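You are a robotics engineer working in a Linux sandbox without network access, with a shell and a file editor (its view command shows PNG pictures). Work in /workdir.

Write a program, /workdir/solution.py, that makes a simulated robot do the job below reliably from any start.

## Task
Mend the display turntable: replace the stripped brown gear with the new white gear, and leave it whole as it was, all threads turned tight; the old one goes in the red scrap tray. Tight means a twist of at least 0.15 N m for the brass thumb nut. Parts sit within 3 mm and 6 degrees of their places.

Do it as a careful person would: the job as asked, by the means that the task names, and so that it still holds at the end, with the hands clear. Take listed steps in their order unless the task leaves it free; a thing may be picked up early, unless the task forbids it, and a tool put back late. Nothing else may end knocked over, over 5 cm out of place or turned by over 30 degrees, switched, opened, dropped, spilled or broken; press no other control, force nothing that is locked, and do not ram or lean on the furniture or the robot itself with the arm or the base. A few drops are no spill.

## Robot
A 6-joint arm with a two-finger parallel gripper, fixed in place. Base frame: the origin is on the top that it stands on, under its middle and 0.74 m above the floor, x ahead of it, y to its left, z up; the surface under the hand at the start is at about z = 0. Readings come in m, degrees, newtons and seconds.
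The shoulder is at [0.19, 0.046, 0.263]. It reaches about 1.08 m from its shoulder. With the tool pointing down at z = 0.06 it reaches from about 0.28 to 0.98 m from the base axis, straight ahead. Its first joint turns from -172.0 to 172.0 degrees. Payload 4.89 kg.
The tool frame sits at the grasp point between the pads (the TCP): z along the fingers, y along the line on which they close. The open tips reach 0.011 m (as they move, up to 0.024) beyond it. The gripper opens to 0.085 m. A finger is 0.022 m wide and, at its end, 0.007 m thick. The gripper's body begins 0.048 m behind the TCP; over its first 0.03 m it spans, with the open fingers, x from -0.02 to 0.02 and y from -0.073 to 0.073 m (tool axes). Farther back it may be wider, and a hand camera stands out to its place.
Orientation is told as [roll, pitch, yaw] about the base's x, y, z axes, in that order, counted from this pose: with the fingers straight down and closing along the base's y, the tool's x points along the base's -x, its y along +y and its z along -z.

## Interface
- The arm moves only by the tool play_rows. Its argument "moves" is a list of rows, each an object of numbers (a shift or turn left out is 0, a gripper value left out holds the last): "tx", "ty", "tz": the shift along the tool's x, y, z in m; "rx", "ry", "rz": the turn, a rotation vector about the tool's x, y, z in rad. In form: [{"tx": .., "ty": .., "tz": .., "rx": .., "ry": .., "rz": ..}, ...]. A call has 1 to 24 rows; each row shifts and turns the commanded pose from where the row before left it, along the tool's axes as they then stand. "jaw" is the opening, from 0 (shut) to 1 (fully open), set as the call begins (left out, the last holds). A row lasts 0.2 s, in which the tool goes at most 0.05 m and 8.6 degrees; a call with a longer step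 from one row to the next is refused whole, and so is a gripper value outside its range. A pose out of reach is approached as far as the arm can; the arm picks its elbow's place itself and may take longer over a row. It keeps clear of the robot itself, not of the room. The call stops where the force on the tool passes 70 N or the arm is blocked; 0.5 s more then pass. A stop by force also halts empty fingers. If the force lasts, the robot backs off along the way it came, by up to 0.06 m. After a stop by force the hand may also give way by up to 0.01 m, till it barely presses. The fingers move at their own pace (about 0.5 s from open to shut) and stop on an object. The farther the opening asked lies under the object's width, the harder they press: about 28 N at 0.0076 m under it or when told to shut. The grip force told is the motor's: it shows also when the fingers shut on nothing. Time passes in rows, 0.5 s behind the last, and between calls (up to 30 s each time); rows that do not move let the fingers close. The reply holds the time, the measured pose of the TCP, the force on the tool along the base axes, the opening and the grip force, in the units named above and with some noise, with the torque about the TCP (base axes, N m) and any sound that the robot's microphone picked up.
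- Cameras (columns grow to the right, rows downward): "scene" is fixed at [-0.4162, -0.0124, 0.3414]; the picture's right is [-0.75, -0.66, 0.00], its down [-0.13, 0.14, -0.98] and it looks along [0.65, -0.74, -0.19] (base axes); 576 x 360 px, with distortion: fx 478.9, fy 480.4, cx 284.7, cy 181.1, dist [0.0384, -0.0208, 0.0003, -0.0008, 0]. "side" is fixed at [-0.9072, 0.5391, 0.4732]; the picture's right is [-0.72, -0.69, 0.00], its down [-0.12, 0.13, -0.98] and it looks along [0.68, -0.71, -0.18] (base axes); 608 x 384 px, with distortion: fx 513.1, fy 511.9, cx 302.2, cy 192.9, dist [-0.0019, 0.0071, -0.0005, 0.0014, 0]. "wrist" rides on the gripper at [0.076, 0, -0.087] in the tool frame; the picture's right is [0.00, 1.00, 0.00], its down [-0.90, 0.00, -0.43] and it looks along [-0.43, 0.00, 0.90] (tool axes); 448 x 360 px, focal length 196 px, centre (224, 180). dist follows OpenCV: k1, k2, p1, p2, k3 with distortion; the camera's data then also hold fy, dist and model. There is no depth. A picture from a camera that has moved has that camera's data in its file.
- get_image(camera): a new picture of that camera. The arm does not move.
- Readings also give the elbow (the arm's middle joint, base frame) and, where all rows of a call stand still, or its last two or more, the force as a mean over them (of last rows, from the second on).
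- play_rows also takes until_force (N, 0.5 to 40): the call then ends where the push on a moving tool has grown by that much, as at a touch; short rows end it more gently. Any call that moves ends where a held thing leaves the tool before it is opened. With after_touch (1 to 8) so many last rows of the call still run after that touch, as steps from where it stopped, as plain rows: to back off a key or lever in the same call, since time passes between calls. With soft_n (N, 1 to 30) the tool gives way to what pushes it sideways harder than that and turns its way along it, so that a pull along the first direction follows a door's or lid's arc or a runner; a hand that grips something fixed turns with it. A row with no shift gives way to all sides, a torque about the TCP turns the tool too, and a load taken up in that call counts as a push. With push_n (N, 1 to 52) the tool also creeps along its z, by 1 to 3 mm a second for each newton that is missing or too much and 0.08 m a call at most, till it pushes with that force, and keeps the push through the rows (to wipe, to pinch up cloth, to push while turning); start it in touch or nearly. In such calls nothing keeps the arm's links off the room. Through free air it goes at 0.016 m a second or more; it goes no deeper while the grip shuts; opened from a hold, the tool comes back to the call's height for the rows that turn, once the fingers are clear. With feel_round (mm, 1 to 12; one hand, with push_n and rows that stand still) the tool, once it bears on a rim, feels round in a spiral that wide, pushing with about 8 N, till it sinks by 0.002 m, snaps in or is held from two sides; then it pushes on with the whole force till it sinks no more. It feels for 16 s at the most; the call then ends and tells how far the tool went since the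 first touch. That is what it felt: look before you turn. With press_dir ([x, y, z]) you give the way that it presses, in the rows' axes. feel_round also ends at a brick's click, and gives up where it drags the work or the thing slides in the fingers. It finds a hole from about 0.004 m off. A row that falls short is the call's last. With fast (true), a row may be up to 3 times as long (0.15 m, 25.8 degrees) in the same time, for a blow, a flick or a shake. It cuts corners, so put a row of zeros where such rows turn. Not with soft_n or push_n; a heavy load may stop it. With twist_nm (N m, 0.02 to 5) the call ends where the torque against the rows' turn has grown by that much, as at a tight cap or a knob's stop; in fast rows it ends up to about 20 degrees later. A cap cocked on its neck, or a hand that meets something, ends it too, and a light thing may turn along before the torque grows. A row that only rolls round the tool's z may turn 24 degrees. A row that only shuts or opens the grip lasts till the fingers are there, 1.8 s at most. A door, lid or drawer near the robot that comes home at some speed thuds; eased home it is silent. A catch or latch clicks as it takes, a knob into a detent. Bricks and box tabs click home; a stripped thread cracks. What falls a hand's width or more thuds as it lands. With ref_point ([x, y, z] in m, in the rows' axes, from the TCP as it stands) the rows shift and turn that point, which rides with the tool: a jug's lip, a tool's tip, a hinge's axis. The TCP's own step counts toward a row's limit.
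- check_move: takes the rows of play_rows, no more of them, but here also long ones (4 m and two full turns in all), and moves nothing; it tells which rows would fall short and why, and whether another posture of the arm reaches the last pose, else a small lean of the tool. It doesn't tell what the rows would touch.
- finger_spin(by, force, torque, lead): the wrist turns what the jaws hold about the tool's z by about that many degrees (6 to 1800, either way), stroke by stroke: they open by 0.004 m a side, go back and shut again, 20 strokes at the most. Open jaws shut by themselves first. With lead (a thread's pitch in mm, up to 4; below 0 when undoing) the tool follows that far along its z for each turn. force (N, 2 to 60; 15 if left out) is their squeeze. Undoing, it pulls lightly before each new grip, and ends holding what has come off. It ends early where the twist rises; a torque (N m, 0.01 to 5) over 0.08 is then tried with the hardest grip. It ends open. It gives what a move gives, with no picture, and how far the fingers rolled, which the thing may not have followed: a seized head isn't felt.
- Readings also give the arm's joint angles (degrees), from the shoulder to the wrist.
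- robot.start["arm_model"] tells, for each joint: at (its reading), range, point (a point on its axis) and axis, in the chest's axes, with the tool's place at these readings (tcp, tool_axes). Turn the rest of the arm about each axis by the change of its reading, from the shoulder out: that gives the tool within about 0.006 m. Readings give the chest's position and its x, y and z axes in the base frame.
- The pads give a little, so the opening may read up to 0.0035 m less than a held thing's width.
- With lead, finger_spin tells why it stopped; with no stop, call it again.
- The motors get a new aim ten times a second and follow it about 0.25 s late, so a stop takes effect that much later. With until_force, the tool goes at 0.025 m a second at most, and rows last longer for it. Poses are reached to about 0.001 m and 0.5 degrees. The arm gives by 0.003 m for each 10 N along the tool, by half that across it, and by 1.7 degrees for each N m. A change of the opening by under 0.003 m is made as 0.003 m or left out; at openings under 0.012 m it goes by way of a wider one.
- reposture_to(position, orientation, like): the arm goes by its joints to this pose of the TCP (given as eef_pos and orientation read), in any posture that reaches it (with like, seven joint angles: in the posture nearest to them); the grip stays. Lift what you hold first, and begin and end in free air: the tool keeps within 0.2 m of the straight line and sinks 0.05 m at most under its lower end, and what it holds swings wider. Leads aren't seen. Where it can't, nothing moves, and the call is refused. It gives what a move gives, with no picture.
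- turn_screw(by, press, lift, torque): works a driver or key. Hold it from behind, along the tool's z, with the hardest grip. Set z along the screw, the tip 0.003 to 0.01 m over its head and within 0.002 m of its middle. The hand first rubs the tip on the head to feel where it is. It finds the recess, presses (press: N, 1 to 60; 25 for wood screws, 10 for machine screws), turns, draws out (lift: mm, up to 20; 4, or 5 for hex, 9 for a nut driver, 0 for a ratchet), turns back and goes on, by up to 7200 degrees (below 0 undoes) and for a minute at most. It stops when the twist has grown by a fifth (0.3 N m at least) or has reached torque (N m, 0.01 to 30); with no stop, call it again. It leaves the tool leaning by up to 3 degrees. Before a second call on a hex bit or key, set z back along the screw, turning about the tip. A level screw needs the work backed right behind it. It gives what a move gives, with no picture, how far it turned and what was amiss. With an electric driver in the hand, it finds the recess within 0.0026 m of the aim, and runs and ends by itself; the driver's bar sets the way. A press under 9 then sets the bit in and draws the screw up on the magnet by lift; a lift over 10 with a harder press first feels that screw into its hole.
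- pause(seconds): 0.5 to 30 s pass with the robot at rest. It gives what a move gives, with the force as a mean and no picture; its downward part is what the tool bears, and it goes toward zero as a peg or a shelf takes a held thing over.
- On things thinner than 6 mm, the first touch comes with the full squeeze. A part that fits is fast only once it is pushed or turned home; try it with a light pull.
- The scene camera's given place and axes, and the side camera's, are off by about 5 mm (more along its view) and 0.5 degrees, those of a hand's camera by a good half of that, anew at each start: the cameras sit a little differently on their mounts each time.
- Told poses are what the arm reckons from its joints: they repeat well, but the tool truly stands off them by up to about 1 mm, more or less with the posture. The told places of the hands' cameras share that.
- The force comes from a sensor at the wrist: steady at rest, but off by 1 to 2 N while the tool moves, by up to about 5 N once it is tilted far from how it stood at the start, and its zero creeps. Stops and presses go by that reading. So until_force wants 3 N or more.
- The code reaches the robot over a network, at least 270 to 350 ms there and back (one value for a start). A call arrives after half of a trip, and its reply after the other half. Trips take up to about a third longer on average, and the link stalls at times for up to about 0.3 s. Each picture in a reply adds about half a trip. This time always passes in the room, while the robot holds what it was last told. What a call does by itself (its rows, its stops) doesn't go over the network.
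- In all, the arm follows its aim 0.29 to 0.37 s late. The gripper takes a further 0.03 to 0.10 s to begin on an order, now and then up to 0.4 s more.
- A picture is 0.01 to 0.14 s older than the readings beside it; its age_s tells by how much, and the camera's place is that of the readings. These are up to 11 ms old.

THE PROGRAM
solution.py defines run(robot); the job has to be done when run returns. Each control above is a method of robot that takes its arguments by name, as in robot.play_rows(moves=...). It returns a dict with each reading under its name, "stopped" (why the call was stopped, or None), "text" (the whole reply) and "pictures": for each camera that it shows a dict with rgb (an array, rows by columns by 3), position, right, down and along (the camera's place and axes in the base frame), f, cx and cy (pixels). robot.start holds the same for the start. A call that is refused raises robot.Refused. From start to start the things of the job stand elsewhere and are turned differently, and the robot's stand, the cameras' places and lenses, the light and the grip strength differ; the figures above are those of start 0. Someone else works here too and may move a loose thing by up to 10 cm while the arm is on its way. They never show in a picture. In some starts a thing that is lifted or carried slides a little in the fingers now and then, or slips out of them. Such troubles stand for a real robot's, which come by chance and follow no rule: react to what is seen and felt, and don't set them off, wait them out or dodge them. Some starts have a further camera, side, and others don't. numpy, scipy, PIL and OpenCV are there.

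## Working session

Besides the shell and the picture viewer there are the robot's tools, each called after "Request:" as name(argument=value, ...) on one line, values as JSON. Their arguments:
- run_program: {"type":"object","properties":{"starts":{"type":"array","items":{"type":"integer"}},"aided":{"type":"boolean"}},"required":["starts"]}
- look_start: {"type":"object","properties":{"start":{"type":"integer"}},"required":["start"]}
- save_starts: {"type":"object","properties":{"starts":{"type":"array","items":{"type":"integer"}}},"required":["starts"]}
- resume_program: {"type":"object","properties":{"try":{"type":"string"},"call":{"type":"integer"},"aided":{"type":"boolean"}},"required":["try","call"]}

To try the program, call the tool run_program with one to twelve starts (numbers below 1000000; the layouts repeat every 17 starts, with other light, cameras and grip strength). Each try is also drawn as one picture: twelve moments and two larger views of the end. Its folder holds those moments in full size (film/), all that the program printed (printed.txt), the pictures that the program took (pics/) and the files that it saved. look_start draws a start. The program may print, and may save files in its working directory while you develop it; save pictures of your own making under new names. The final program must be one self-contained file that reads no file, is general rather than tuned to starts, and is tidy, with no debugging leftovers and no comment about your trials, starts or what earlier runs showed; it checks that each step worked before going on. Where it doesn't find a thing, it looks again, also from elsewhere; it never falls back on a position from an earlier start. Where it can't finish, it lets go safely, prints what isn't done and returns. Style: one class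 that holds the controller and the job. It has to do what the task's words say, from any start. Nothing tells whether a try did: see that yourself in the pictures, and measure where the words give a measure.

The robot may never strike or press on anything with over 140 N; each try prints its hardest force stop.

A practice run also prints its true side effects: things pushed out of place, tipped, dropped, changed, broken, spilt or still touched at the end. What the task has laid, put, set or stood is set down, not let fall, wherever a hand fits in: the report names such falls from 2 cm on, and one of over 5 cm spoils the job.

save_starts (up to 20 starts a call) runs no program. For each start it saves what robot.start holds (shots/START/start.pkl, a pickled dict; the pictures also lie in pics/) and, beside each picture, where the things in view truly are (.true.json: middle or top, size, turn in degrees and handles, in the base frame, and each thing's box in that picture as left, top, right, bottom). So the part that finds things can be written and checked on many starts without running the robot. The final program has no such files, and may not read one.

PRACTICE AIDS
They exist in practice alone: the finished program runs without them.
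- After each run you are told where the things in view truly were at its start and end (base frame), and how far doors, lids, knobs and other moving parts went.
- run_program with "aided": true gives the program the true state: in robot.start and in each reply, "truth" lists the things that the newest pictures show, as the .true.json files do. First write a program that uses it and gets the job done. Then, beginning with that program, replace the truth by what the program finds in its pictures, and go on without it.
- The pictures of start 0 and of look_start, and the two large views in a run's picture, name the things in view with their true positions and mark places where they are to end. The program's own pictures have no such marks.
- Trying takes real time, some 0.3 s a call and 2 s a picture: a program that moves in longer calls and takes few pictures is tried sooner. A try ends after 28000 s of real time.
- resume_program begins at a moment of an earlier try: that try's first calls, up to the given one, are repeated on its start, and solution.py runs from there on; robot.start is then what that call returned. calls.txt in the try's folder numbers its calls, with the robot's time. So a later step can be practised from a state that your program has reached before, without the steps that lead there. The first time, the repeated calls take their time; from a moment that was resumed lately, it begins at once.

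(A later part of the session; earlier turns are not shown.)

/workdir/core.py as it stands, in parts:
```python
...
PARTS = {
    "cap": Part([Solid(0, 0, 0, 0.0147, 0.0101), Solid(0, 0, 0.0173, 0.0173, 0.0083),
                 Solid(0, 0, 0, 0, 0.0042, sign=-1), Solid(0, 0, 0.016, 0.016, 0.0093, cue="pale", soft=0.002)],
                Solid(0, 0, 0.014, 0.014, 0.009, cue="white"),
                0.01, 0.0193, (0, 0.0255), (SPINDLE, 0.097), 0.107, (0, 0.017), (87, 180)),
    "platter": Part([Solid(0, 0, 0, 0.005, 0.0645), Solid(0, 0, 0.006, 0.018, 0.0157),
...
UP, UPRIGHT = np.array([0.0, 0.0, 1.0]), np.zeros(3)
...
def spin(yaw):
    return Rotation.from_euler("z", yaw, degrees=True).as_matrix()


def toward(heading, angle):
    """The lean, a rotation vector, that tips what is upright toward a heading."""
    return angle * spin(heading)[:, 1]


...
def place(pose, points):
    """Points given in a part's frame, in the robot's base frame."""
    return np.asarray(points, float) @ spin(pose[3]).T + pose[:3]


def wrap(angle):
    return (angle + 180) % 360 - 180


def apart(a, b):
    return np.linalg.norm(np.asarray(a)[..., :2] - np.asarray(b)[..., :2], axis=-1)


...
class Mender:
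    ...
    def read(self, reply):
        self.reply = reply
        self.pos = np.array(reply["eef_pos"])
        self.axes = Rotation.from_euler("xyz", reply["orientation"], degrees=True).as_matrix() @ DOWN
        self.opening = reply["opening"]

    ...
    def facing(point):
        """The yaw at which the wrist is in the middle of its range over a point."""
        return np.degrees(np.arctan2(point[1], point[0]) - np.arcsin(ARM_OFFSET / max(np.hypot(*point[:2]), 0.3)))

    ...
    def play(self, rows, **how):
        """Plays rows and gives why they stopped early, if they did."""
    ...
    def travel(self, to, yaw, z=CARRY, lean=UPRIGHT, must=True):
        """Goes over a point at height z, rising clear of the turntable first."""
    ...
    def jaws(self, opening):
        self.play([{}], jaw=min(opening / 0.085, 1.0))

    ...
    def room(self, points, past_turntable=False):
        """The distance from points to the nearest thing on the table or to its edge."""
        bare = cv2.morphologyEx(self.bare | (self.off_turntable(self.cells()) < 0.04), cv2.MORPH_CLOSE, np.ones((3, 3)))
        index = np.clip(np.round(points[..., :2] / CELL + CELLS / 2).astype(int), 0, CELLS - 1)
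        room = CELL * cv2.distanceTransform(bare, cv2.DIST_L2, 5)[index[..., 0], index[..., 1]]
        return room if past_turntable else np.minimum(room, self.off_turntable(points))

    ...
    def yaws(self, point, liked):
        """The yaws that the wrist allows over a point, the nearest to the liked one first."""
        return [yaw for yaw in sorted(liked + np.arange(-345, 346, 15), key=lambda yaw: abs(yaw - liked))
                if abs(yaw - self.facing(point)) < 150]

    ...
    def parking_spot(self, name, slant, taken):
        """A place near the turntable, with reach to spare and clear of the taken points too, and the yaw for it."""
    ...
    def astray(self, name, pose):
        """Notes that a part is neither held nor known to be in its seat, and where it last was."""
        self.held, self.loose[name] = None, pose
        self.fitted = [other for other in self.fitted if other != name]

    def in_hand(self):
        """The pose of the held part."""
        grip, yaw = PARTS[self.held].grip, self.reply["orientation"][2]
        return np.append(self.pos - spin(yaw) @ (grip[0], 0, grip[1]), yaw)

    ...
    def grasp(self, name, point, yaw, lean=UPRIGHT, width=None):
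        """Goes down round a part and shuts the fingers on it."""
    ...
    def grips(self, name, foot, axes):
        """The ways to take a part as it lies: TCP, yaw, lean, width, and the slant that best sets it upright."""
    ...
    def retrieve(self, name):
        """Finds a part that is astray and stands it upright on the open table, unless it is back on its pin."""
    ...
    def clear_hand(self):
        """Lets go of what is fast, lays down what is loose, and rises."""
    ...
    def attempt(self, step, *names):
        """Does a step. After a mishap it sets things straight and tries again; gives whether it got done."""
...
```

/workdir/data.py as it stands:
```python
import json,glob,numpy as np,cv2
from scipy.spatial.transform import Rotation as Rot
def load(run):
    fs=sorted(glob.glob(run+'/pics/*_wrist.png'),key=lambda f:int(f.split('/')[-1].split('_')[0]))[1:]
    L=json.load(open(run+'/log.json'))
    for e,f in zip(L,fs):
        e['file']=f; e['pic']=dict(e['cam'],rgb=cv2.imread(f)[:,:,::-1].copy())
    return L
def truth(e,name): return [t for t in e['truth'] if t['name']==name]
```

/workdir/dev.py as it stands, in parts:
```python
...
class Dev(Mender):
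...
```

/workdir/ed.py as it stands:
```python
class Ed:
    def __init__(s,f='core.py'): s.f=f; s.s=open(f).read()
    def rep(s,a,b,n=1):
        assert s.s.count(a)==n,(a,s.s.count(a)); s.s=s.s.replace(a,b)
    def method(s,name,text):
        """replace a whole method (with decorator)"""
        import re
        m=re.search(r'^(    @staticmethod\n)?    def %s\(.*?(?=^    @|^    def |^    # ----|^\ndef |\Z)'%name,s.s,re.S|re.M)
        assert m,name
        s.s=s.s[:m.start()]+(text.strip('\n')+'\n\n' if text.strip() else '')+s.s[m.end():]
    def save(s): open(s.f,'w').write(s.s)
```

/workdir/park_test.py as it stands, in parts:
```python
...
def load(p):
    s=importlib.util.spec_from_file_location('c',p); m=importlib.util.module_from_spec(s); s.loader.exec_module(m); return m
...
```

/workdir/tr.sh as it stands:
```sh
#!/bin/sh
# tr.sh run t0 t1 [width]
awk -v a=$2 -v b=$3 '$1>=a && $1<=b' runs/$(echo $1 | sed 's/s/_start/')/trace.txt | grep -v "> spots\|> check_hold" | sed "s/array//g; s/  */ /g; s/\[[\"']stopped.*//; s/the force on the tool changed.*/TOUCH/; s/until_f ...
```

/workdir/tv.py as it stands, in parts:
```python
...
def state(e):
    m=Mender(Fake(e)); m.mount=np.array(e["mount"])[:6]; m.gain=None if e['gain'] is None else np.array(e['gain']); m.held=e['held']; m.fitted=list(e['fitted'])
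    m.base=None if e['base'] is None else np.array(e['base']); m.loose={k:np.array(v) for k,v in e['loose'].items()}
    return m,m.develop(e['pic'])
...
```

View /workdir/runs/026_start57/film.png

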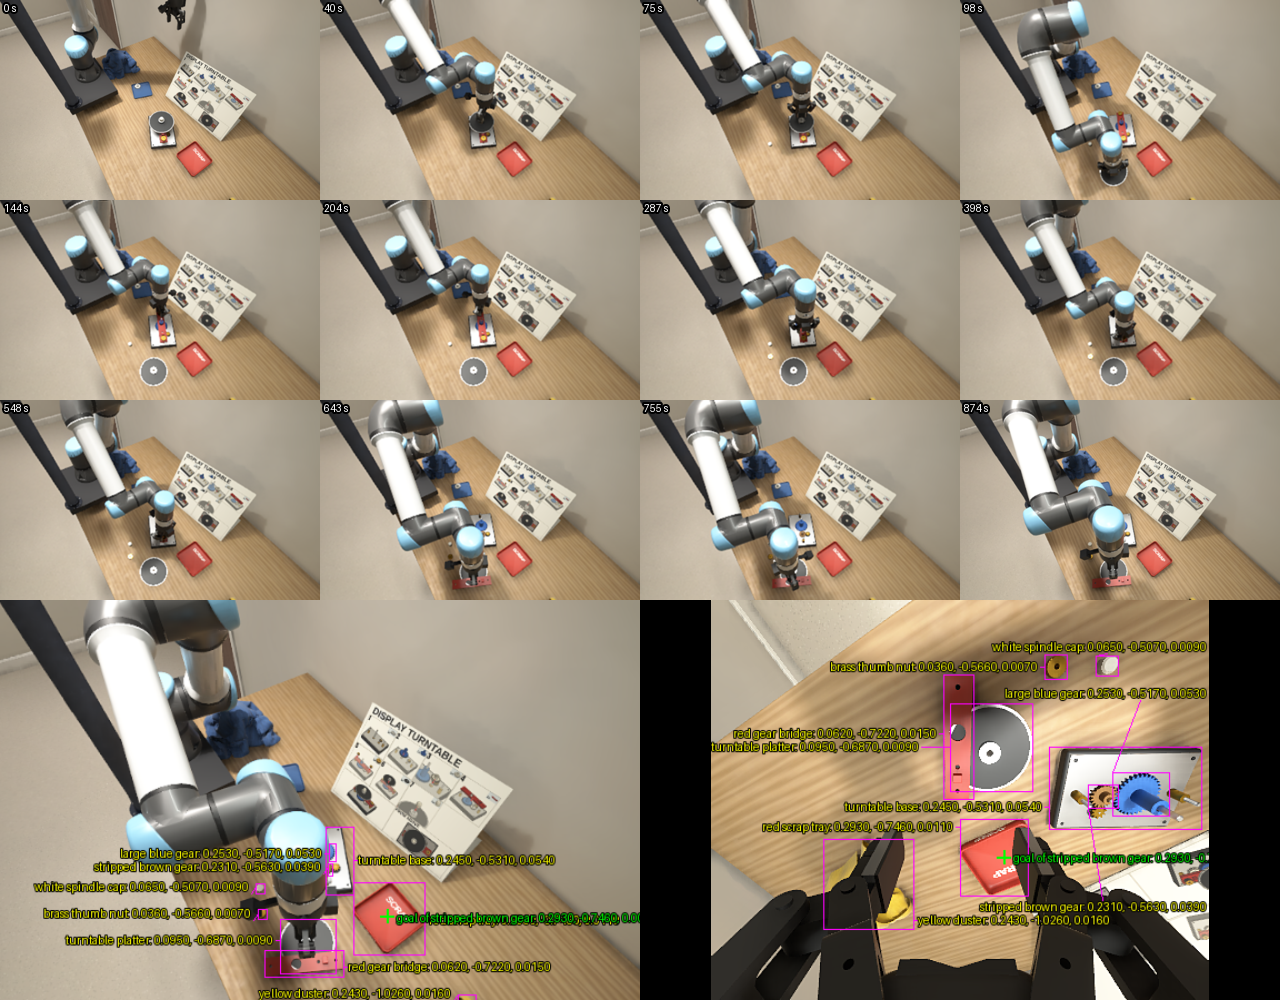

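```bash
cd /workdir && cat > tmp/e29.py <<'EOF'
import sys; sys.path.insert(0,'/workdir')
from ed import Ed
e=Ed()
e.rep('''        self.held = None
        self.lean = UPRIGHT ''','''        self.held = None
        self.tried = []            # the grips tried on fallen parts: TCP and yaw
        self.lean = UPRIGHT ''',1)
e.rep('''        self.play([{}], jaw=min(opening / 0.085, 1.0))
''','''        return self.play([{}], jaw=min(opening / 0.085, 1.0))
''',1)
e.rep('''            if self.pos[2] > point[2] + 0.007:
''','''            if self.pos[2] > point[2] + (0.002 if name == "bridge" else 0.007):   # the bridge is thin
''',1)
e.rep('''        self.jaws(0)
        if abs(self.opening - width) > 0.0035:
''','''        if self.jaws(0) or abs(self.opening - width) > 0.0035:
''',1)
e.rep('''            for yaw in self.yaws(foot, liked) if part.blob.r else [lengthwise]:
                yield foot + axes @ (part.grip[0], 0, part.grip[1]), yaw, toward(heading, tilt), part.width, 0
''','''            yaws, shifts = (self.yaws(foot, liked), [0]) if part.blob.r else ([lengthwise], (0, -0.03, 0.03))
            for yaw, shift in product(yaws, shifts):
                yield foot + axes @ (part.grip[0] + shift, 0, part.grip[1]), yaw, toward(heading, tilt), part.width, 0
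''',1)
e.rep('''            return round((self.crowding(name, *grip[:4]) - np.linalg.norm(grip[2]) / 1000) / 0.01)
''','''            repeats = sum(apart(grip[0], point) < 0.006 and abs(wrap(2 * (grip[1] - yaw))) < 50
                          for point, yaw in self.tried)
            return round((self.crowding(name, *grip[:4]) + 0.1 * repeats - np.linalg.norm(grip[2]) / 1000) / 0.01)
''',1)
e.rep('''                self.travel(point, yaw, lean=lean)
                self.grasp(name, point, yaw, lean, width)
''','''                self.tried.append((point, yaw))
                self.travel(point, yaw, lean=lean)
                self.grasp(name, point, yaw, lean, width)
''',1)
e.rep('''                    raise RuntimeError(f"the {name} is caught")
                return slant
''','''                    raise RuntimeError(f"the {name} is caught")
                self.tried = []
                return slant
''',1)
e.rep('''            for other, pose in self.loose.items():
                if other != name:
                    gaps = [apart(spine, place(pose, (x, 0, 0))).min(0) for x in PARTS[other].spine]
                    lacks.append(part.size + PARTS[other].size + 0.04 - np.min(gaps, 0))
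''','''            lacks += [0.04 - gap for gap in self.gaps(name, spine)]
''',1)
e.rep('''    def crowding(self, name''','''    def gaps(self, name, spine):
        """For each other loose thing, its gap to a part whose spine lies at the given points."""
        return [np.min([apart(spine, place(pose, (x, 0, 0))).min(0) for x in PARTS[other].spine], 0)
                - PARTS[name].size - PARTS[other].size for other, pose in self.loose.items() if other != name]

    def crowding(self, name''',1)
e.rep('''            if upright and name != "brown gear" and foot[2] < 0.003 and self.room(foot) > PARTS[name].size + 0.02:
                pose[2] = 0
''','''            gaps = self.gaps(name, place(pose, np.outer(part.spine, (1, 0, 0))))
            clear = self.room(foot) > part.size + 0.02 and min(gaps, default=1) > 0.005
            if upright and clear and foot[2] < 0.003 and name != "brown gear":
                pose[2] = 0
''',1)
e.rep('''unless it is back on its pin."""
        for _ in range(6):''','''unless it is back on its pin."""
        part = PARTS[name]
        for _ in range(6):''',1)
e.rep('''        raise RuntimeError(f"the {name} does not stay upright")''','''        raise RuntimeError(f"the {name} does not come to stand upright and clear")''',1)
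e.save()
EOF
python3 tmp/e29.py; awk 'length>120' core.py; cat > exp4.py <<'EOF'

# ======== experiment: the bridge falls on other parts ========
def experiment(s):
    s.attempt(s.survey)
    for n in ('cap','platter','near nut','far nut','bridge'): s.attempt(s.take_off,n)
    rng=np.random.default_rng(int(abs(s.base[0])*1e5)); name='bridge'
    for host,off in (('platter',0.048),('platter',rng.uniform(0.02,0.04)),('platter',rng.uniform(0.055,0.08)),('far nut',0.0),('cap',0.012)):
        s.step=host
        if not s.attempt(s.pick_up,name): break
        h=s.loose[host]; yaw=s.facing(h)+rng.uniform(-60,60)
        p=max((place((*h[:3],yaw),(rng.uniform(-0.01,0.01)+(0.04 if host!='platter' else 0),k*off,0)) for k in(-1,1)),key=lambda p:s.room(p)); s.travel(p,yaw,must=False)
        s.astray(name,s.in_hand()); s.jaws(0.085); t0=s.reply['t']; print('\n'+host,'%.3f t=%.0f'%(off,t0),end=': ')
        for tries in range(4):
            try: s.clear_hand(); s.retrieve(name); print('OK %.0fs'%(s.reply['t']-t0),end=''); break
            except RuntimeError as e: print('<%s>'%e,end=' ')
        else: break
    s.attempt(s.withdraw)
Dev.run=experiment
EOF
cat core.py dev.py exp4.py > solution.py; python3 - <<'EOF'
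from tv import *
L=load('runs/026_start57'); bare=np.uint8(cv2.imread('runs/026_start57/bare.png',0)>0)
m,v=state(L[21]); m.bare=bare
foot=np.array([0.0608,-0.7236,0.004]); ax=spin(-28)
for g in m.grips('bridge',foot,ax): print(g[0]*1000,m.crowding('bridge',*g[:4]))
print(m.gaps('bridge',place(np.array([*foot,-28]),np.outer(PARTS['bridge'].spine,(1,0,0)))))
print(m.gaps('cap',place(m.loose['cap'],np.outer(PARTS['cap'].spine,(1,0,0)))))
m.reaches=lambda *a,**k:True
print(m.parking_spot('bridge',0,[]))
EOF
```

```text
[  69.63 -728.29   28.  ] 0.04436162924646138
[  43.14 -714.21   28.  ] 0.0
[  96.12 -742.38   28.  ] 0.0
[np.float64(0.5488200981375033), np.float64(0.05456544327802473), np.float64(0.16211688278050063), np.float64(-0.03842869014655535), np.float64(0.09279085103513786), np.float64(0.36574089675176996)]
[np.float64(0.3716533885065505), np.float64(0.22893366263938544), np.float64(0.10748287590894662), np.float64(0.04408203932499374), np.float64(0.18538665984174704), np.float64(0.16837079477172545)]
(array([ 0.08, -0.42]), np.float64(5.8129070827341565))
```

```bash
cd /workdir && sed -i 's/(0.002 if name == "bridge" else 0.007)/(0.003 if name == "bridge" else 0.007)/' core.py && cat core.py dev.py exp4.py > solution.py && python3 -c "import ast;ast.parse(open('solution.py').read())"
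```

```text
(no output)
```

Request:
run_program(starts=[57,55,58,63], aided=true)

```text
start 57: the program ran to its end; ended at 2547 s after 1212 calls; force stops 0; side effects: none; picture: runs/027_start57/film.png
truly, at the start (base frame, m): turntable base middle [0.245, -0.533, 0.054], turned -117.0 degrees; large blue gear middle [0.252, -0.519, 0.053], turned -117.0 degrees; new white gear middle [0.296, -0.178, 0.014], turned -167.0 degrees; red gear bridge middle [0.245, -0.533, 0.061], turned -117.0 degrees; turntable platter middle [0.252, -0.519, 0.087], turned -117.0 degrees; brass thumb nut middle [0.279, -0.468, 0.066], turned -117.0 degrees; brass thumb nut middle [0.211, -0.599, 0.066], turned -117.0 degrees; white spindle cap middle [0.252, -0.519, 0.106], turned -117.0 degrees; red scrap tray top [0.293, -0.746, 0.004], turned -89.0 degrees; blue spares tray middle [0.304, -0.217, 0.006], turned -109.0 degrees; turntable leaflet middle [0.533, -0.53, 0.133], turned -81.0 degrees
truly, at the end (base frame, m): turntable base middle [0.245, -0.532, 0.054], turned -117.0 degrees; large blue gear middle [0.253, -0.518, 0.053], turned -117.0 degrees; new white gear middle [0.296, -0.178, 0.014], turned -167.0 degrees; red gear bridge middle [0.069, -0.708, 0.021], turned -50.0 degrees; turntable platter middle [0.096, -0.686, 0.009], turned -118.0 degrees; brass thumb nut middle [0.036, -0.566, 0.007], turned -117.0 degrees; brass thumb nut middle [0.171, -0.326, 0.007], turned -112.0 degrees; white spindle cap middle [0.065, -0.506, 0.009], turned -118.0 degrees; stripped brown gear middle [0.231, -0.563, 0.039], turned -117.0 degrees; red scrap tray top [0.293, -0.746, 0.004], turned -89.0 degrees; red scrap tray middle [0.293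, -0.746, 0.011], turned -89.0 degrees; yellow duster middle [0.243, -1.026, 0.016], its own corners [[0.289, -0.993, 0.001], [0.353, -1.079, 0.001], [0.149, -0.986, 0.005], [0.131, -0.953, 0.011]], 24% lying open; turntable leaflet middle [0.533, -0.53, 0.133], turned -81.0 degrees
t=90 take_off platter Trouble: the platter slipped out of the fingers.
[platter q0.11 z76 tilt0 true[0]] 
platter 0.048 t=685: [bridge q-0.13 z-7 tilt0 true[]] [bridge q0.07 z4 tilt0 true[0]] [bridge q-0.08 z10 tilt11 true[]] [bridge q-0.14 z-8 tilt0 true[]] [bridge q-0.03 z13 tilt13 true[]] [bridge q-0.01 z10 tilt12 true[]] [bridge q-0.10 z-7 tilt0 true[]] [bridge q-0.02 z10 tilt11 true[]] [bridge q-0.00 z9 tilt11 true[]] [bridge q-0.03 z6 tilt11 true[]] [bridge q0.10 z2 tilt0 true[0]] OK 435s
platter 0.031 t=1150: [bridge q-0.02 z9 tilt11 true[22]] [bridge q-0.15 z-2 tilt0 true[]] [bridge q-0.08 z9 tilt11 true[]] [bridge q-0.12 z-8 tilt0 true[]] [bridge q-0.02 z11 tilt11 true[]] [bridge q-0.02 z11 tilt13 true[]] [bridge q-0.12 z0 tilt0 true[]] [bridge q-0.01 z11 tilt11 true[]] t=1447 platter <the bridge was not found> [bridge q-0.02 z4 tilt0 true[22]] [bridge q-0.15 z11 tilt12 true[]] [bridge q-0.03 z6 tilt11 true[]] [bridge q-0.11 z-6 tilt0 true[]] [bridge q-0.09 z15 tilt13 true[]] [bridge q-0.13 z-7 tilt0 true[]] [bridge q-0.01 z10 tilt13 true[]] [bridge q-0.08 z13 tilt11 true[22]] [bridge q-0.11 z11 tilt11 true[]] t=1775 platter <the bridge was not found> [bridge q-0.02 z4 tilt0 true[22]] [bridge q-0.14 z-8 tilt0 true[]] [bridge q-0.08 z7 tilt11 true[]] [bridge q-0.14 z-7 tilt0 true[]] [bridge q-0.01 z9 tilt11 true[]] [bridge q-0.08 z13 tilt11 true[22]] [bridge q-0.03 z10 tilt13 true[]] [bridge q-0.02 z10 tilt11 true[]] [bridge q-0.10 z4 tilt13 true[]] [bridge q0.00 z7 tilt11 true[]] [bridge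 q-0.14 z0 tilt0 true[]] [bridge q-0.11 z10 tilt11 true[]] t=2174 platter <the bridge was not found> [bridge q-0.01 z4 tilt0 true[22]] [bridge q-0.13 z-6 tilt0 true[]] [bridge q-0.02 z9 tilt11 true[]] [bridge q-0.09 z10 tilt13 true[]] [bridge q-0.11 z-4 tilt0 true[]] [bridge q-0.14 z-2 tilt0 true[]] [bridge q-0.01 z9 tilt11 true[]] [bridge q-0.08 z14 tilt12 true[22]] [bridge q-0.01 z12 tilt12 true[]] [bridge q-0.14 z17 tilt11 true[]] [bridge q-0.10 z19 tilt12 true[]] t=2544 platter <the bridge was not found> finished t=2547

start 55: the program ran to its end; ended at 1871 s after 968 calls; force stops 0; side effects: tt bridge was dropped, not set down; picture: runs/027_start55/film.png
truly, at the start (base frame, m): turntable base middle [0.659, 0.209, 0.054], turned -2.0 degrees; large blue gear middle [0.643, 0.209, 0.053], turned -2.0 degrees; new white gear middle [0.35, 0.331, 0.014], turned -92.0 degrees; red gear bridge middle [0.659, 0.209, 0.061], turned -2.0 degrees; turntable platter middle [0.643, 0.209, 0.087], turned -2.0 degrees; brass thumb nut middle [0.585, 0.211, 0.066], turned -2.0 degrees; brass thumb nut middle [0.733, 0.206, 0.066], turned -2.0 degrees; white spindle cap middle [0.643, 0.209, 0.106], turned -2.0 degrees; stripped brown gear middle [0.694, 0.209, 0.039], turned -2.0 degrees; red scrap tray top [0.868, 0.306, 0.004], turned 10.0 degrees; blue spares tray middle [0.375, 0.309, 0.006], turned 7.0 degrees; blue t-shirt middle [0.042, 0.287, 0.046], its own corners (two of the hem, then the upper outer ends) [[0.015, 0.293, 0.046], [0.054, 0.195, 0.001], [0.017, 0.272, 0.001], [0.158, 0.353, 0.001]], the middle of its top edge [0.073, 0.277, 0.008], 12% lying open; turntable leaflet middle [0.599, 0.52, 0.133], turned 6.0 degrees
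truly, at the end (base frame, m): turntable base middle [0.657, 0.208, 0.054], turned -2.0 degrees; large blue gear middle [0.642, 0.208, 0.053], turned -2.0 degrees; new white gear middle [0.35, 0.331, 0.014], turned -92.0 degrees; red gear bridge middle [0.69, -0.052, 0.006], turned -21.0 degrees; turntable platter middle [0.549, 0.03, 0.009], turned -2.0 degrees; brass thumb nut middle [0.74, 0.035, 0.007], turned -3.0 degrees; brass thumb nut middle [0.431, 0.148, 0.007], turned 13.0 degrees; white spindle cap middle [0.666, 0.035, 0.009], turned -2.0 degrees; stripped brown gear middle [0.692, 0.209, 0.039], turned -2.0 degrees; red scrap tray top [0.868, 0.306, 0.004], turned 10.0 degrees; blue spares tray middle [0.375, 0.309, 0.006], turned 7.0 degrees; turntable leaflet middle [0.599, 0.52, 0.133], turned 6.0 degrees

platter 0.048 t=588: [bridge q0.17 z4 tilt0 true[0]] [bridge q0.18 z1 tilt0 true[0]] OK 103s
platter 0.031 t=722: [bridge q0.19 z4 tilt0 true[0]] [bridge q0.16 z1 tilt0 true[0]] OK 108s
platter 0.057 t=862: [bridge q0.17 z4 tilt0 true[0]] [bridge q0.18 z1 tilt0 true[0]] OK 108s
far nut 0.000 t=1001: [bridge q0.25 z11 tilt11 true[9]] [bridge q0.15 z1 tilt0 true[0]] OK 111s
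cap 0.012 t=1143: [bridge q0.15 z10 tilt11 true[175]] t=1181 cap <the fingers missed the bridge> [bridge q0.02 z4 tilt0 true[175]] [bridge q-0.14 z19 tilt13 true[]] [bridge q-0.09 z-6 tilt0 true[]] [bridge q-0.11 z16 tilt13 true[]] [bridge q-0.07 z-4 tilt0 true[]] t=1409 cap <the bridge was not found> [bridge q0.02 z9 tilt13 true[175]] [bridge q-0.12 z13 tilt13 true[]] [bridge q-0.11 z-0 tilt13 true[]] [bridge q-0.08 z6 tilt11 true[]] [bridge q-0.10 z-8 tilt0 true[]] t=1647 cap <the bridge was not found> [bridge q0.02 z8 tilt12 true[175]] [bridge q-0.10 z7 tilt11 true[]] [bridge q-0.11 z-6 tilt0 true[]] [bridge q-0.12 z9 tilt11 true[]] [bridge q-0.09 z6 tilt11 true[]] t=1866 cap <the bridge was not found> finished t=1871

start 58: the program ran to its end; ended at 692 s after 379 calls; force stops 0; side effects: none; picture: runs/027_start58/film.png
truly, at the start (base frame, m): turntable base middle [0.193, -0.59, 0.054], turned -68.0 degrees; large blue gear middle [0.187, -0.575, 0.053], turned -68.0 degrees; new white gear middle [0.339, -0.389, 0.014], turned 113.0 degrees; red gear bridge middle [0.193, -0.59, 0.061], turned -68.0 degrees; turntable platter middle [0.187, -0.575, 0.087], turned -68.0 degrees; brass thumb nut middle [0.165, -0.521, 0.066], turned -68.0 degrees; brass thumb nut middle [0.22, -0.658, 0.066], turned -68.0 degrees; white spindle cap middle [0.187, -0.575, 0.106], turned -68.0 degrees; red scrap tray top [0.355, -0.934, 0.004], turned -127.0 degrees; blue spares tray middle [0.328, -0.371, 0.006], turned -52.0 degrees; turntable leaflet middle [0.535, -0.607, 0.133], turned -91.0 degrees
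truly, at the end (base frame, m): turntable base middle [0.193, -0.589, 0.054], turned -68.0 degrees; large blue gear middle [0.187, -0.574, 0.053], turned -68.0 degrees; new white gear middle [0.339, -0.389, 0.014], turned 113.0 degrees; red gear bridge middle [0.146, -0.939, 0.01], turned -135.0 degrees; turntable platter middle [0.08, -0.774, 0.009], turned -68.0 degrees; brass thumb nut middle [0.005, -0.594, 0.007], turned -53.0 degrees; brass thumb nut middle [0.305, -0.761, 0.007], turned -61.0 degrees; white spindle cap middle [0.035, -0.655, 0.009], turned -68.0 degrees; stripped brown gear middle [0.207, -0.621, 0.039], turned -68.0 degrees; red scrap tray top [0.355, -0.934, 0.004], turned -127.0 degrees; red scrap tray middle [0.355, -0.934, 0.011], turned -127.0 degrees; yellow duster middle [0.243, -1.176, 0.016], its own corners [[0.289, -1.143, 0.001], [0.353, -1.229, 0.001], [0.149, -1.136, 0.005], [0.131, -1.103, 0.011]], 24% lying open
t=602 platter Trouble: the fingers met something over the bridge.
[bridge q0.17 z-1 tilt0 true[0]] t=627 platter Trouble: the bridge lies out of reach.
[bridge q0.16 z0 tilt0 true[0]] t=647 platter Trouble: the bridge lies out of reach.
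[bridge q0.16 z0 tilt0 true[0]] t=666 platter Trouble: the bridge lies out of reach.
[bridge q0.16 z0 tilt0 true[0]] t=684 platter Trouble: the bridge lies out of reach.
finished t=692

start 63: the program ran to its end; ended at 1484 s after 764 calls; force stops 0; side effects: tt bridge was dropped, not set down; picture: runs/027_start63/film.png
truly, at the start (base frame, m): turntable base middle [0.331, -0.676, 0.054], turned -61.0 degrees; large blue gear middle [0.323, -0.662, 0.053], turned -61.0 degrees; new white gear middle [0.298, -0.373, 0.014], turned -111.0 degrees; red gear bridge middle [0.331, -0.676, 0.061], turned -61.0 degrees; turntable platter middle [0.323, -0.662, 0.087], turned -61.0 degrees; brass thumb nut middle [0.295, -0.611, 0.066], turned -61.0 degrees; brass thumb nut middle [0.367, -0.741, 0.066], turned -61.0 degrees; white spindle cap middle [0.323, -0.662, 0.106], turned -61.0 degrees; stripped brown gear middle [0.349, -0.705, 0.039], turned -61.0 degrees; red scrap tray top [0.278, -0.921, 0.004], turned -91.0 degrees; blue spares tray middle [0.328, -0.384, 0.006], turned -64.0 degrees; blue t-shirt middle [0.287, -0.092, 0.046], its own corners (two of the hem, then the upper outer ends) [[0.293, -0.065, 0.046], [0.195, -0.104, 0.001], [0.272, -0.067, 0.001], [0.353, -0.208, 0.001]], the middle of its top edge [0.277, -0.123, 0.008], 12% lying open
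truly, at the end (base frame, m): turntable base middle [0.329, -0.675, 0.054], turned -61.0 degrees; large blue gear middle [0.322, -0.661, 0.053], turned -61.0 degrees; new white gear middle [0.298, -0.373, 0.014], turned -111.0 degrees; red gear bridge middle [0.13, -0.354, 0.01], turned -34.0 degrees; turntable platter middle [0.185, -0.521, 0.009], turned -61.0 degrees; brass thumb nut middle [0.136, -0.68, 0.007], turned -64.0 degrees; brass thumb nut middle [0.102, -0.616, 0.01], turned -70.0 degrees; white spindle cap middle [0.166, -0.746, 0.009], turned -60.0 degrees; stripped brown gear middle [0.348, -0.704, 0.039], turned -61.0 degrees; red scrap tray top [0.278, -0.921, 0.004], turned -91.0 degrees; blue spares tray middle [0.328, -0.384, 0.006], turned -64.0 degrees; blue t-shirt middle [0.287, -0.092, 0.046], its own corners (two of the hem, then the upper outer ends) [[0.293, -0.065, 0.046], [0.195, -0.104, 0.001], [0.272, -0.067, 0.001], [0.353, -0.208, 0.001]], the middle of its top edge [0.277, -0.123, 0.008], 12% lying open

platter 0.048 t=584: [bridge q-0.01 z8 tilt13 true[0]] [bridge q-0.03 z-2 tilt0 true[]] [bridge q-0.04 z0 tilt0 true[]] [bridge q-0.04 z10 tilt12 true[]] [bridge q-0.03 z-4 tilt11 true[]] [bridge q-0.05 z4 tilt0 true[]] [bridge q0.08 z7 tilt11 true[]] t=759 platter <the bridge lies out of reach> [bridge q0.01 z11 tilt12 true[]] [bridge q0.04 z7 tilt11 true[]] [bridge q0.00 z4 tilt0 true[]] [bridge q0.07 z9 tilt11 true[]] [bridge q-0.04 z0 tilt0 true[]] [bridge q-0.03 z1 tilt13 true[]] [bridge q-0.04 z1 tilt13 true[]] [bridge q-0.03 z4 tilt0 true[]] [bridge q0.20 z4 tilt0 true[0]] [bridge q0.23 z0 tilt0 true[0]] OK 462s
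platter 0.020 t=1075: [bridge q0.31 z4 tilt0 true[0]] [bridge q0.21 z1 tilt0 true[0]] OK 97s
platter 0.059 t=1200: [bridge q0.31 z4 tilt0 true[0]] [bridge q0.22 z0 tilt0 true[0]] OK 100s
far nut 0.000 t=1332: [bridge q0.20 z1 tilt0 true[0]] OK 19s
cap 0.012 t=1380: [bridge q0.27 z2 tilt0 true[0]] [bridge q0.24 z0 tilt0 true[0]] OK 98sfinished t=1484
```

```bash
cd /workdir; ./tr.sh 027s58 535 630 230 | grep -v "fit \|= \[(\|= \[\]\|> spots" | cut -c1-240 | head -60
```

```text
 535.4 . 1 {} 0.3047 -0.7598 0.1546 | 0.1 0.2 -68.5 F -0.4 0.5 0.4 Mz -0.02 op 0.0249 
 535.4 > lay_down [ 0.305 -0.76 ] -68.4467 [0. 0. 0.]
 537.0 . 3 {} 0.305 -0.7604 0.0607 | -0.2 -0.1 -68.5 F 0.3 0.7 0.1 Mz 0.0 op 0.0249 
 540.8 . 17 {uf: 4.0} 0.3051 -0.7606 0.0262 | -0.2 -0.1 -68.5 F 0.0 0.8 1.1 Mz 0.0 op 0.0249 stopped in row 15: TOUCH
 542.1 . 1 {jaw: 0.434} 0.3051 -0.7606 0.0261 | -0.2 -0.1 -68.5 F 0.0 1.0 0.9 Mz -0.01 op 0.0365 
 543.6 . 2 {} 0.305 -0.7604 0.0664 | -0.2 -0.2 -68.5 F 0.1 0.6 0.4 Mz -0.04 op 0.0365 
 543.6 > take_off bridge
 543.6 > free_spot bridge
 543.6 > parking_spot bridge 0 []
 543.6 = [[0.185, -0.85], -134.649]
 554.0 . 3 {} 0.3049 -0.7602 0.1548 | -0.2 -0.1 -68.5 F -0.1 0.5 0.3 Mz -0.01 op 0.0365 
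 556.9 . 9 {} 0.2057 -0.8289 0.1551 | 0.0 0.1 -135.0 F 0.2 0.9 0.5 Mz 0.01 op 0.0365 
 556.9 look #16 free_spot/take_off
 556.9 = [[0.185, -0.85], -134.649]
 556.9 > hover bridge
 560.4 . 9 {} 0.1973 -0.5987 0.1543 | -0.1 -0.4 -68.4 F -0.3 0.4 0.6 Mz -0.01 op 0.0365 
 560.4 look #17 hover/take_off
 560.4 > grasp bridge [ 0.1972 -0.599 0.075 ] -68.3417
 562.9 . 1 {jaw: 0.591} 0.1972 -0.5991 0.1545 | -0.1 -0.3 -68.5 F -0.4 0.4 0.5 Mz -0.01 op 0.0505 
 566.2 . 12 {uf: 8} 0.1969 -0.5986 0.0948 | -0.2 0.2 -68.5 F 0.3 0.3 0.8 Mz 0.02 op 0.0505 
 568.2 . 5 {uf: 5} 0.1968 -0.5987 0.0748 | -0.2 0.2 -68.5 F -0.1 0.8 0.8 Mz 0.03 op 0.0505 
 570.2 . 1 {jaw: 0.0} 0.197 -0.5985 0.0748 | 0.1 0.3 -68.2 F -0.4 0.9 2.5 Mz 0.01 op 0.038 
 573.7 . 12 {uf: 8} 0.1968 -0.599 0.1081 | 0.0 0.3 -68.2 F 0.3 0.8 -1.0 Mz -0.02 op 0.038 
 575.1 . 2 {} 0.197 -0.5984 0.1549 | 0.0 0.3 -68.2 F 0.2 0.3 -1.0 Mz 0.0 op 0.038 
 577.9 . 9 {} 0.1851 -0.8494 0.1543 | 0.2 0.3 -134.8 F 0.2 0.9 -0.9 Mz 0.02 op 0.038 
 577.9 > lay_down [ 0.185 -0.85 ] -134.649 [ 0. -0. 0.]
 579.5 . 3 {} 0.1779 -0.857 0.0588 | 0.1 -0.2 -134.7 F 0.1 0.9 -0.7 Mz 0.01 op 0.038 
 583.2 . 16 {uf: 4.0} 0.178 -0.8567 0.0241 | 0.0 0.0 -134.7 F 0.1 0.6 -0.3 Mz 0.01 op 0.038 stopped in row 14: TOUCH
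 584.7 . 1 {jaw: 0.588} 0.1781 -0.8568 0.0242 | 0.0 -0.1 -134.7 F 0.3 0.7 0.7 Mz 0.0 op 0.0499 
 585.9 . 1 {} 0.1783 -0.8569 0.064 | 0.0 -0.1 -134.7 F 0.0 0.3 0.2 Mz 0.0 op 0.0499 
 585.9 > pick_up bridge
 587.1 . 1 {jaw: 0.591} 0.1783 -0.8571 0.064 | 0.0 -0.1 -134.7 F 0.2 0.0 0.2 Mz 0.0 op 0.0499 
 587.1 > find bridge 0.155
 588.6 . 3 {} 0.1782 -0.8567 0.1549 | 0.0 -0.1 -134.7 F 0.4 0.6 0.1 Mz -0.01 op 0.0499 
 589.8 . 1 {} 0.1642 -0.8711 0.1543 | 0.0 -0.1 -134.7 F -0.1 0.5 0.5 Mz 0.01 op 0.0499 
 589.8 look #18 inspect/find/pick_up
 589.8 > recognise bridge [ 0.185 -0.85 0. -134.649]
 589.8 = [ 0.1859 -0.8501 0. -134.9924]
 589.8 = [ 0.1859 -0.8501 0. -134.9924]
 592.0 . 1 {} 0.1647 -0.8719 0.1556 | 0.0 -0.1 -134.7 F 0.3 0.6 0.2 Mz 0.0 op 0.0505 
 592.0 look #19 inspect/pick_up/attempt
 592.0 > recognise bridge [ 0.1859 -0.8501 0. -134.9924]
 592.0 = [ 1.861000e-01 -8.500000e-01 0.000000e+00 2.250106e+02]
 592.0 > grasp bridge [ 0.179 -0.8571 0.024 ] -134.9894
 594.1 . 1 {jaw: 0.591} 0.1792 -0.8573 0.1551 | 0.0 -0.2 -134.7 F 0.2 0.3 0.6 Mz 0.01 op 0.0499 
 599.6 . 23 {uf: 8} 0.1788 -0.8571 0.0451 | 0.0 -0.1 -134.7 F 0.1 0.8 0.3 Mz 0.02 op 0.0499 
 602.0 . 6 {uf: 5} 0.1791 -0.8566 0.0284 | 0.1 -0.1 -135.1 F 0.4 0.8 1.7 Mz 0.0 op 0.0505 stopped in row 6: TOUCH
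 602.0 !!! the fingers met something over the bridge
 602.0 > clear_hand
 603.4 . 1 {jaw: 0.735} 0.1791 -0.8566 0.0283 | 0.0 -0.1 -135.2 F -0.3 0.8 0.7 Mz 0.01 op 0.0623 
 610.6 . 26 {uf: 12} 0.1793 -0.8564 0.1555 | 0.1 -0.1 -135.2 F 0.2 0.6 0.1 Mz 0.01 op 0.0623 
 610.6 > retrieve bridge
 610.6 > trace bridge
 612.2 . 1 {jaw: 0.0} 0.1793 -0.8564 0.1553 | 0.0 -0.1 -135.2 F 0.3 0.6 0.4 Mz 0.01 op 0.0 
 614.4 . 6 {} 0.1867 -0.8499 0.2009 | -0.2 0.0 -90.1 F 0.0 0.5 0.1 Mz 0.01 op 0.0 
 614.4 look #20 leads/trace/retrieve
 617.1 . 1 {jaw: 1.0} 0.1867 -0.8499 0.2008 | -0.2 0.0 -90.2 F -0.2 0.4 0.5 Mz 0.01 op 0.0847 
 619.8 . 11 {} 0.1582 -0.9091 0.1692 | -0.1 -0.3 -30.6 F 0.3 1.0 0.6 Mz 0.01 op 0.0847 [out of reach, approached as far as the arm can: row 8 (row 8: joint 3 at its end (1 is at the shoulder); short by 0.006 m and 4.0 degrees)]
 621.0 . 4 {} 0.1584 -0.9103 0.1667 | -0.2 -0.4 -27.0 F 0.4 0.2 0.6 Mz 0.03 op 0.0847 [out of reach, approached as far as the arm can: row 1 (row 1: joint 3 at its end (1 is at the shoulder); short by 0.006 m and 4.0 degrees)]
 621.0 look #21 views_round/trace/retrieve
```

```bash
cd /workdir; ls; wc -l core.py
```

```text
ana.py
att.py
att2.py
att3.py
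att4.py
body.py
bundle.py
clut.py
core.py
data.py
dev.py
drops.py
ed.py
exp1.py
exp2.py
exp3.py
exp4.py
lib.py
mk.sh
mont.py
park_test.py
pics
rect.py
runs
shots
solution.py
start0
t1.py
t10.py
t11.py
t12.py
t13.py
t14.py
t15.py
t16.py
t17.py
t18.py
t19.py
t2.py
t3.py
t4.py
t5.py
t6.py
t7.py
t8.py
t9.py
td.py
tmp
tr.sh
tv.py
zoom.py
1185 core.py
```

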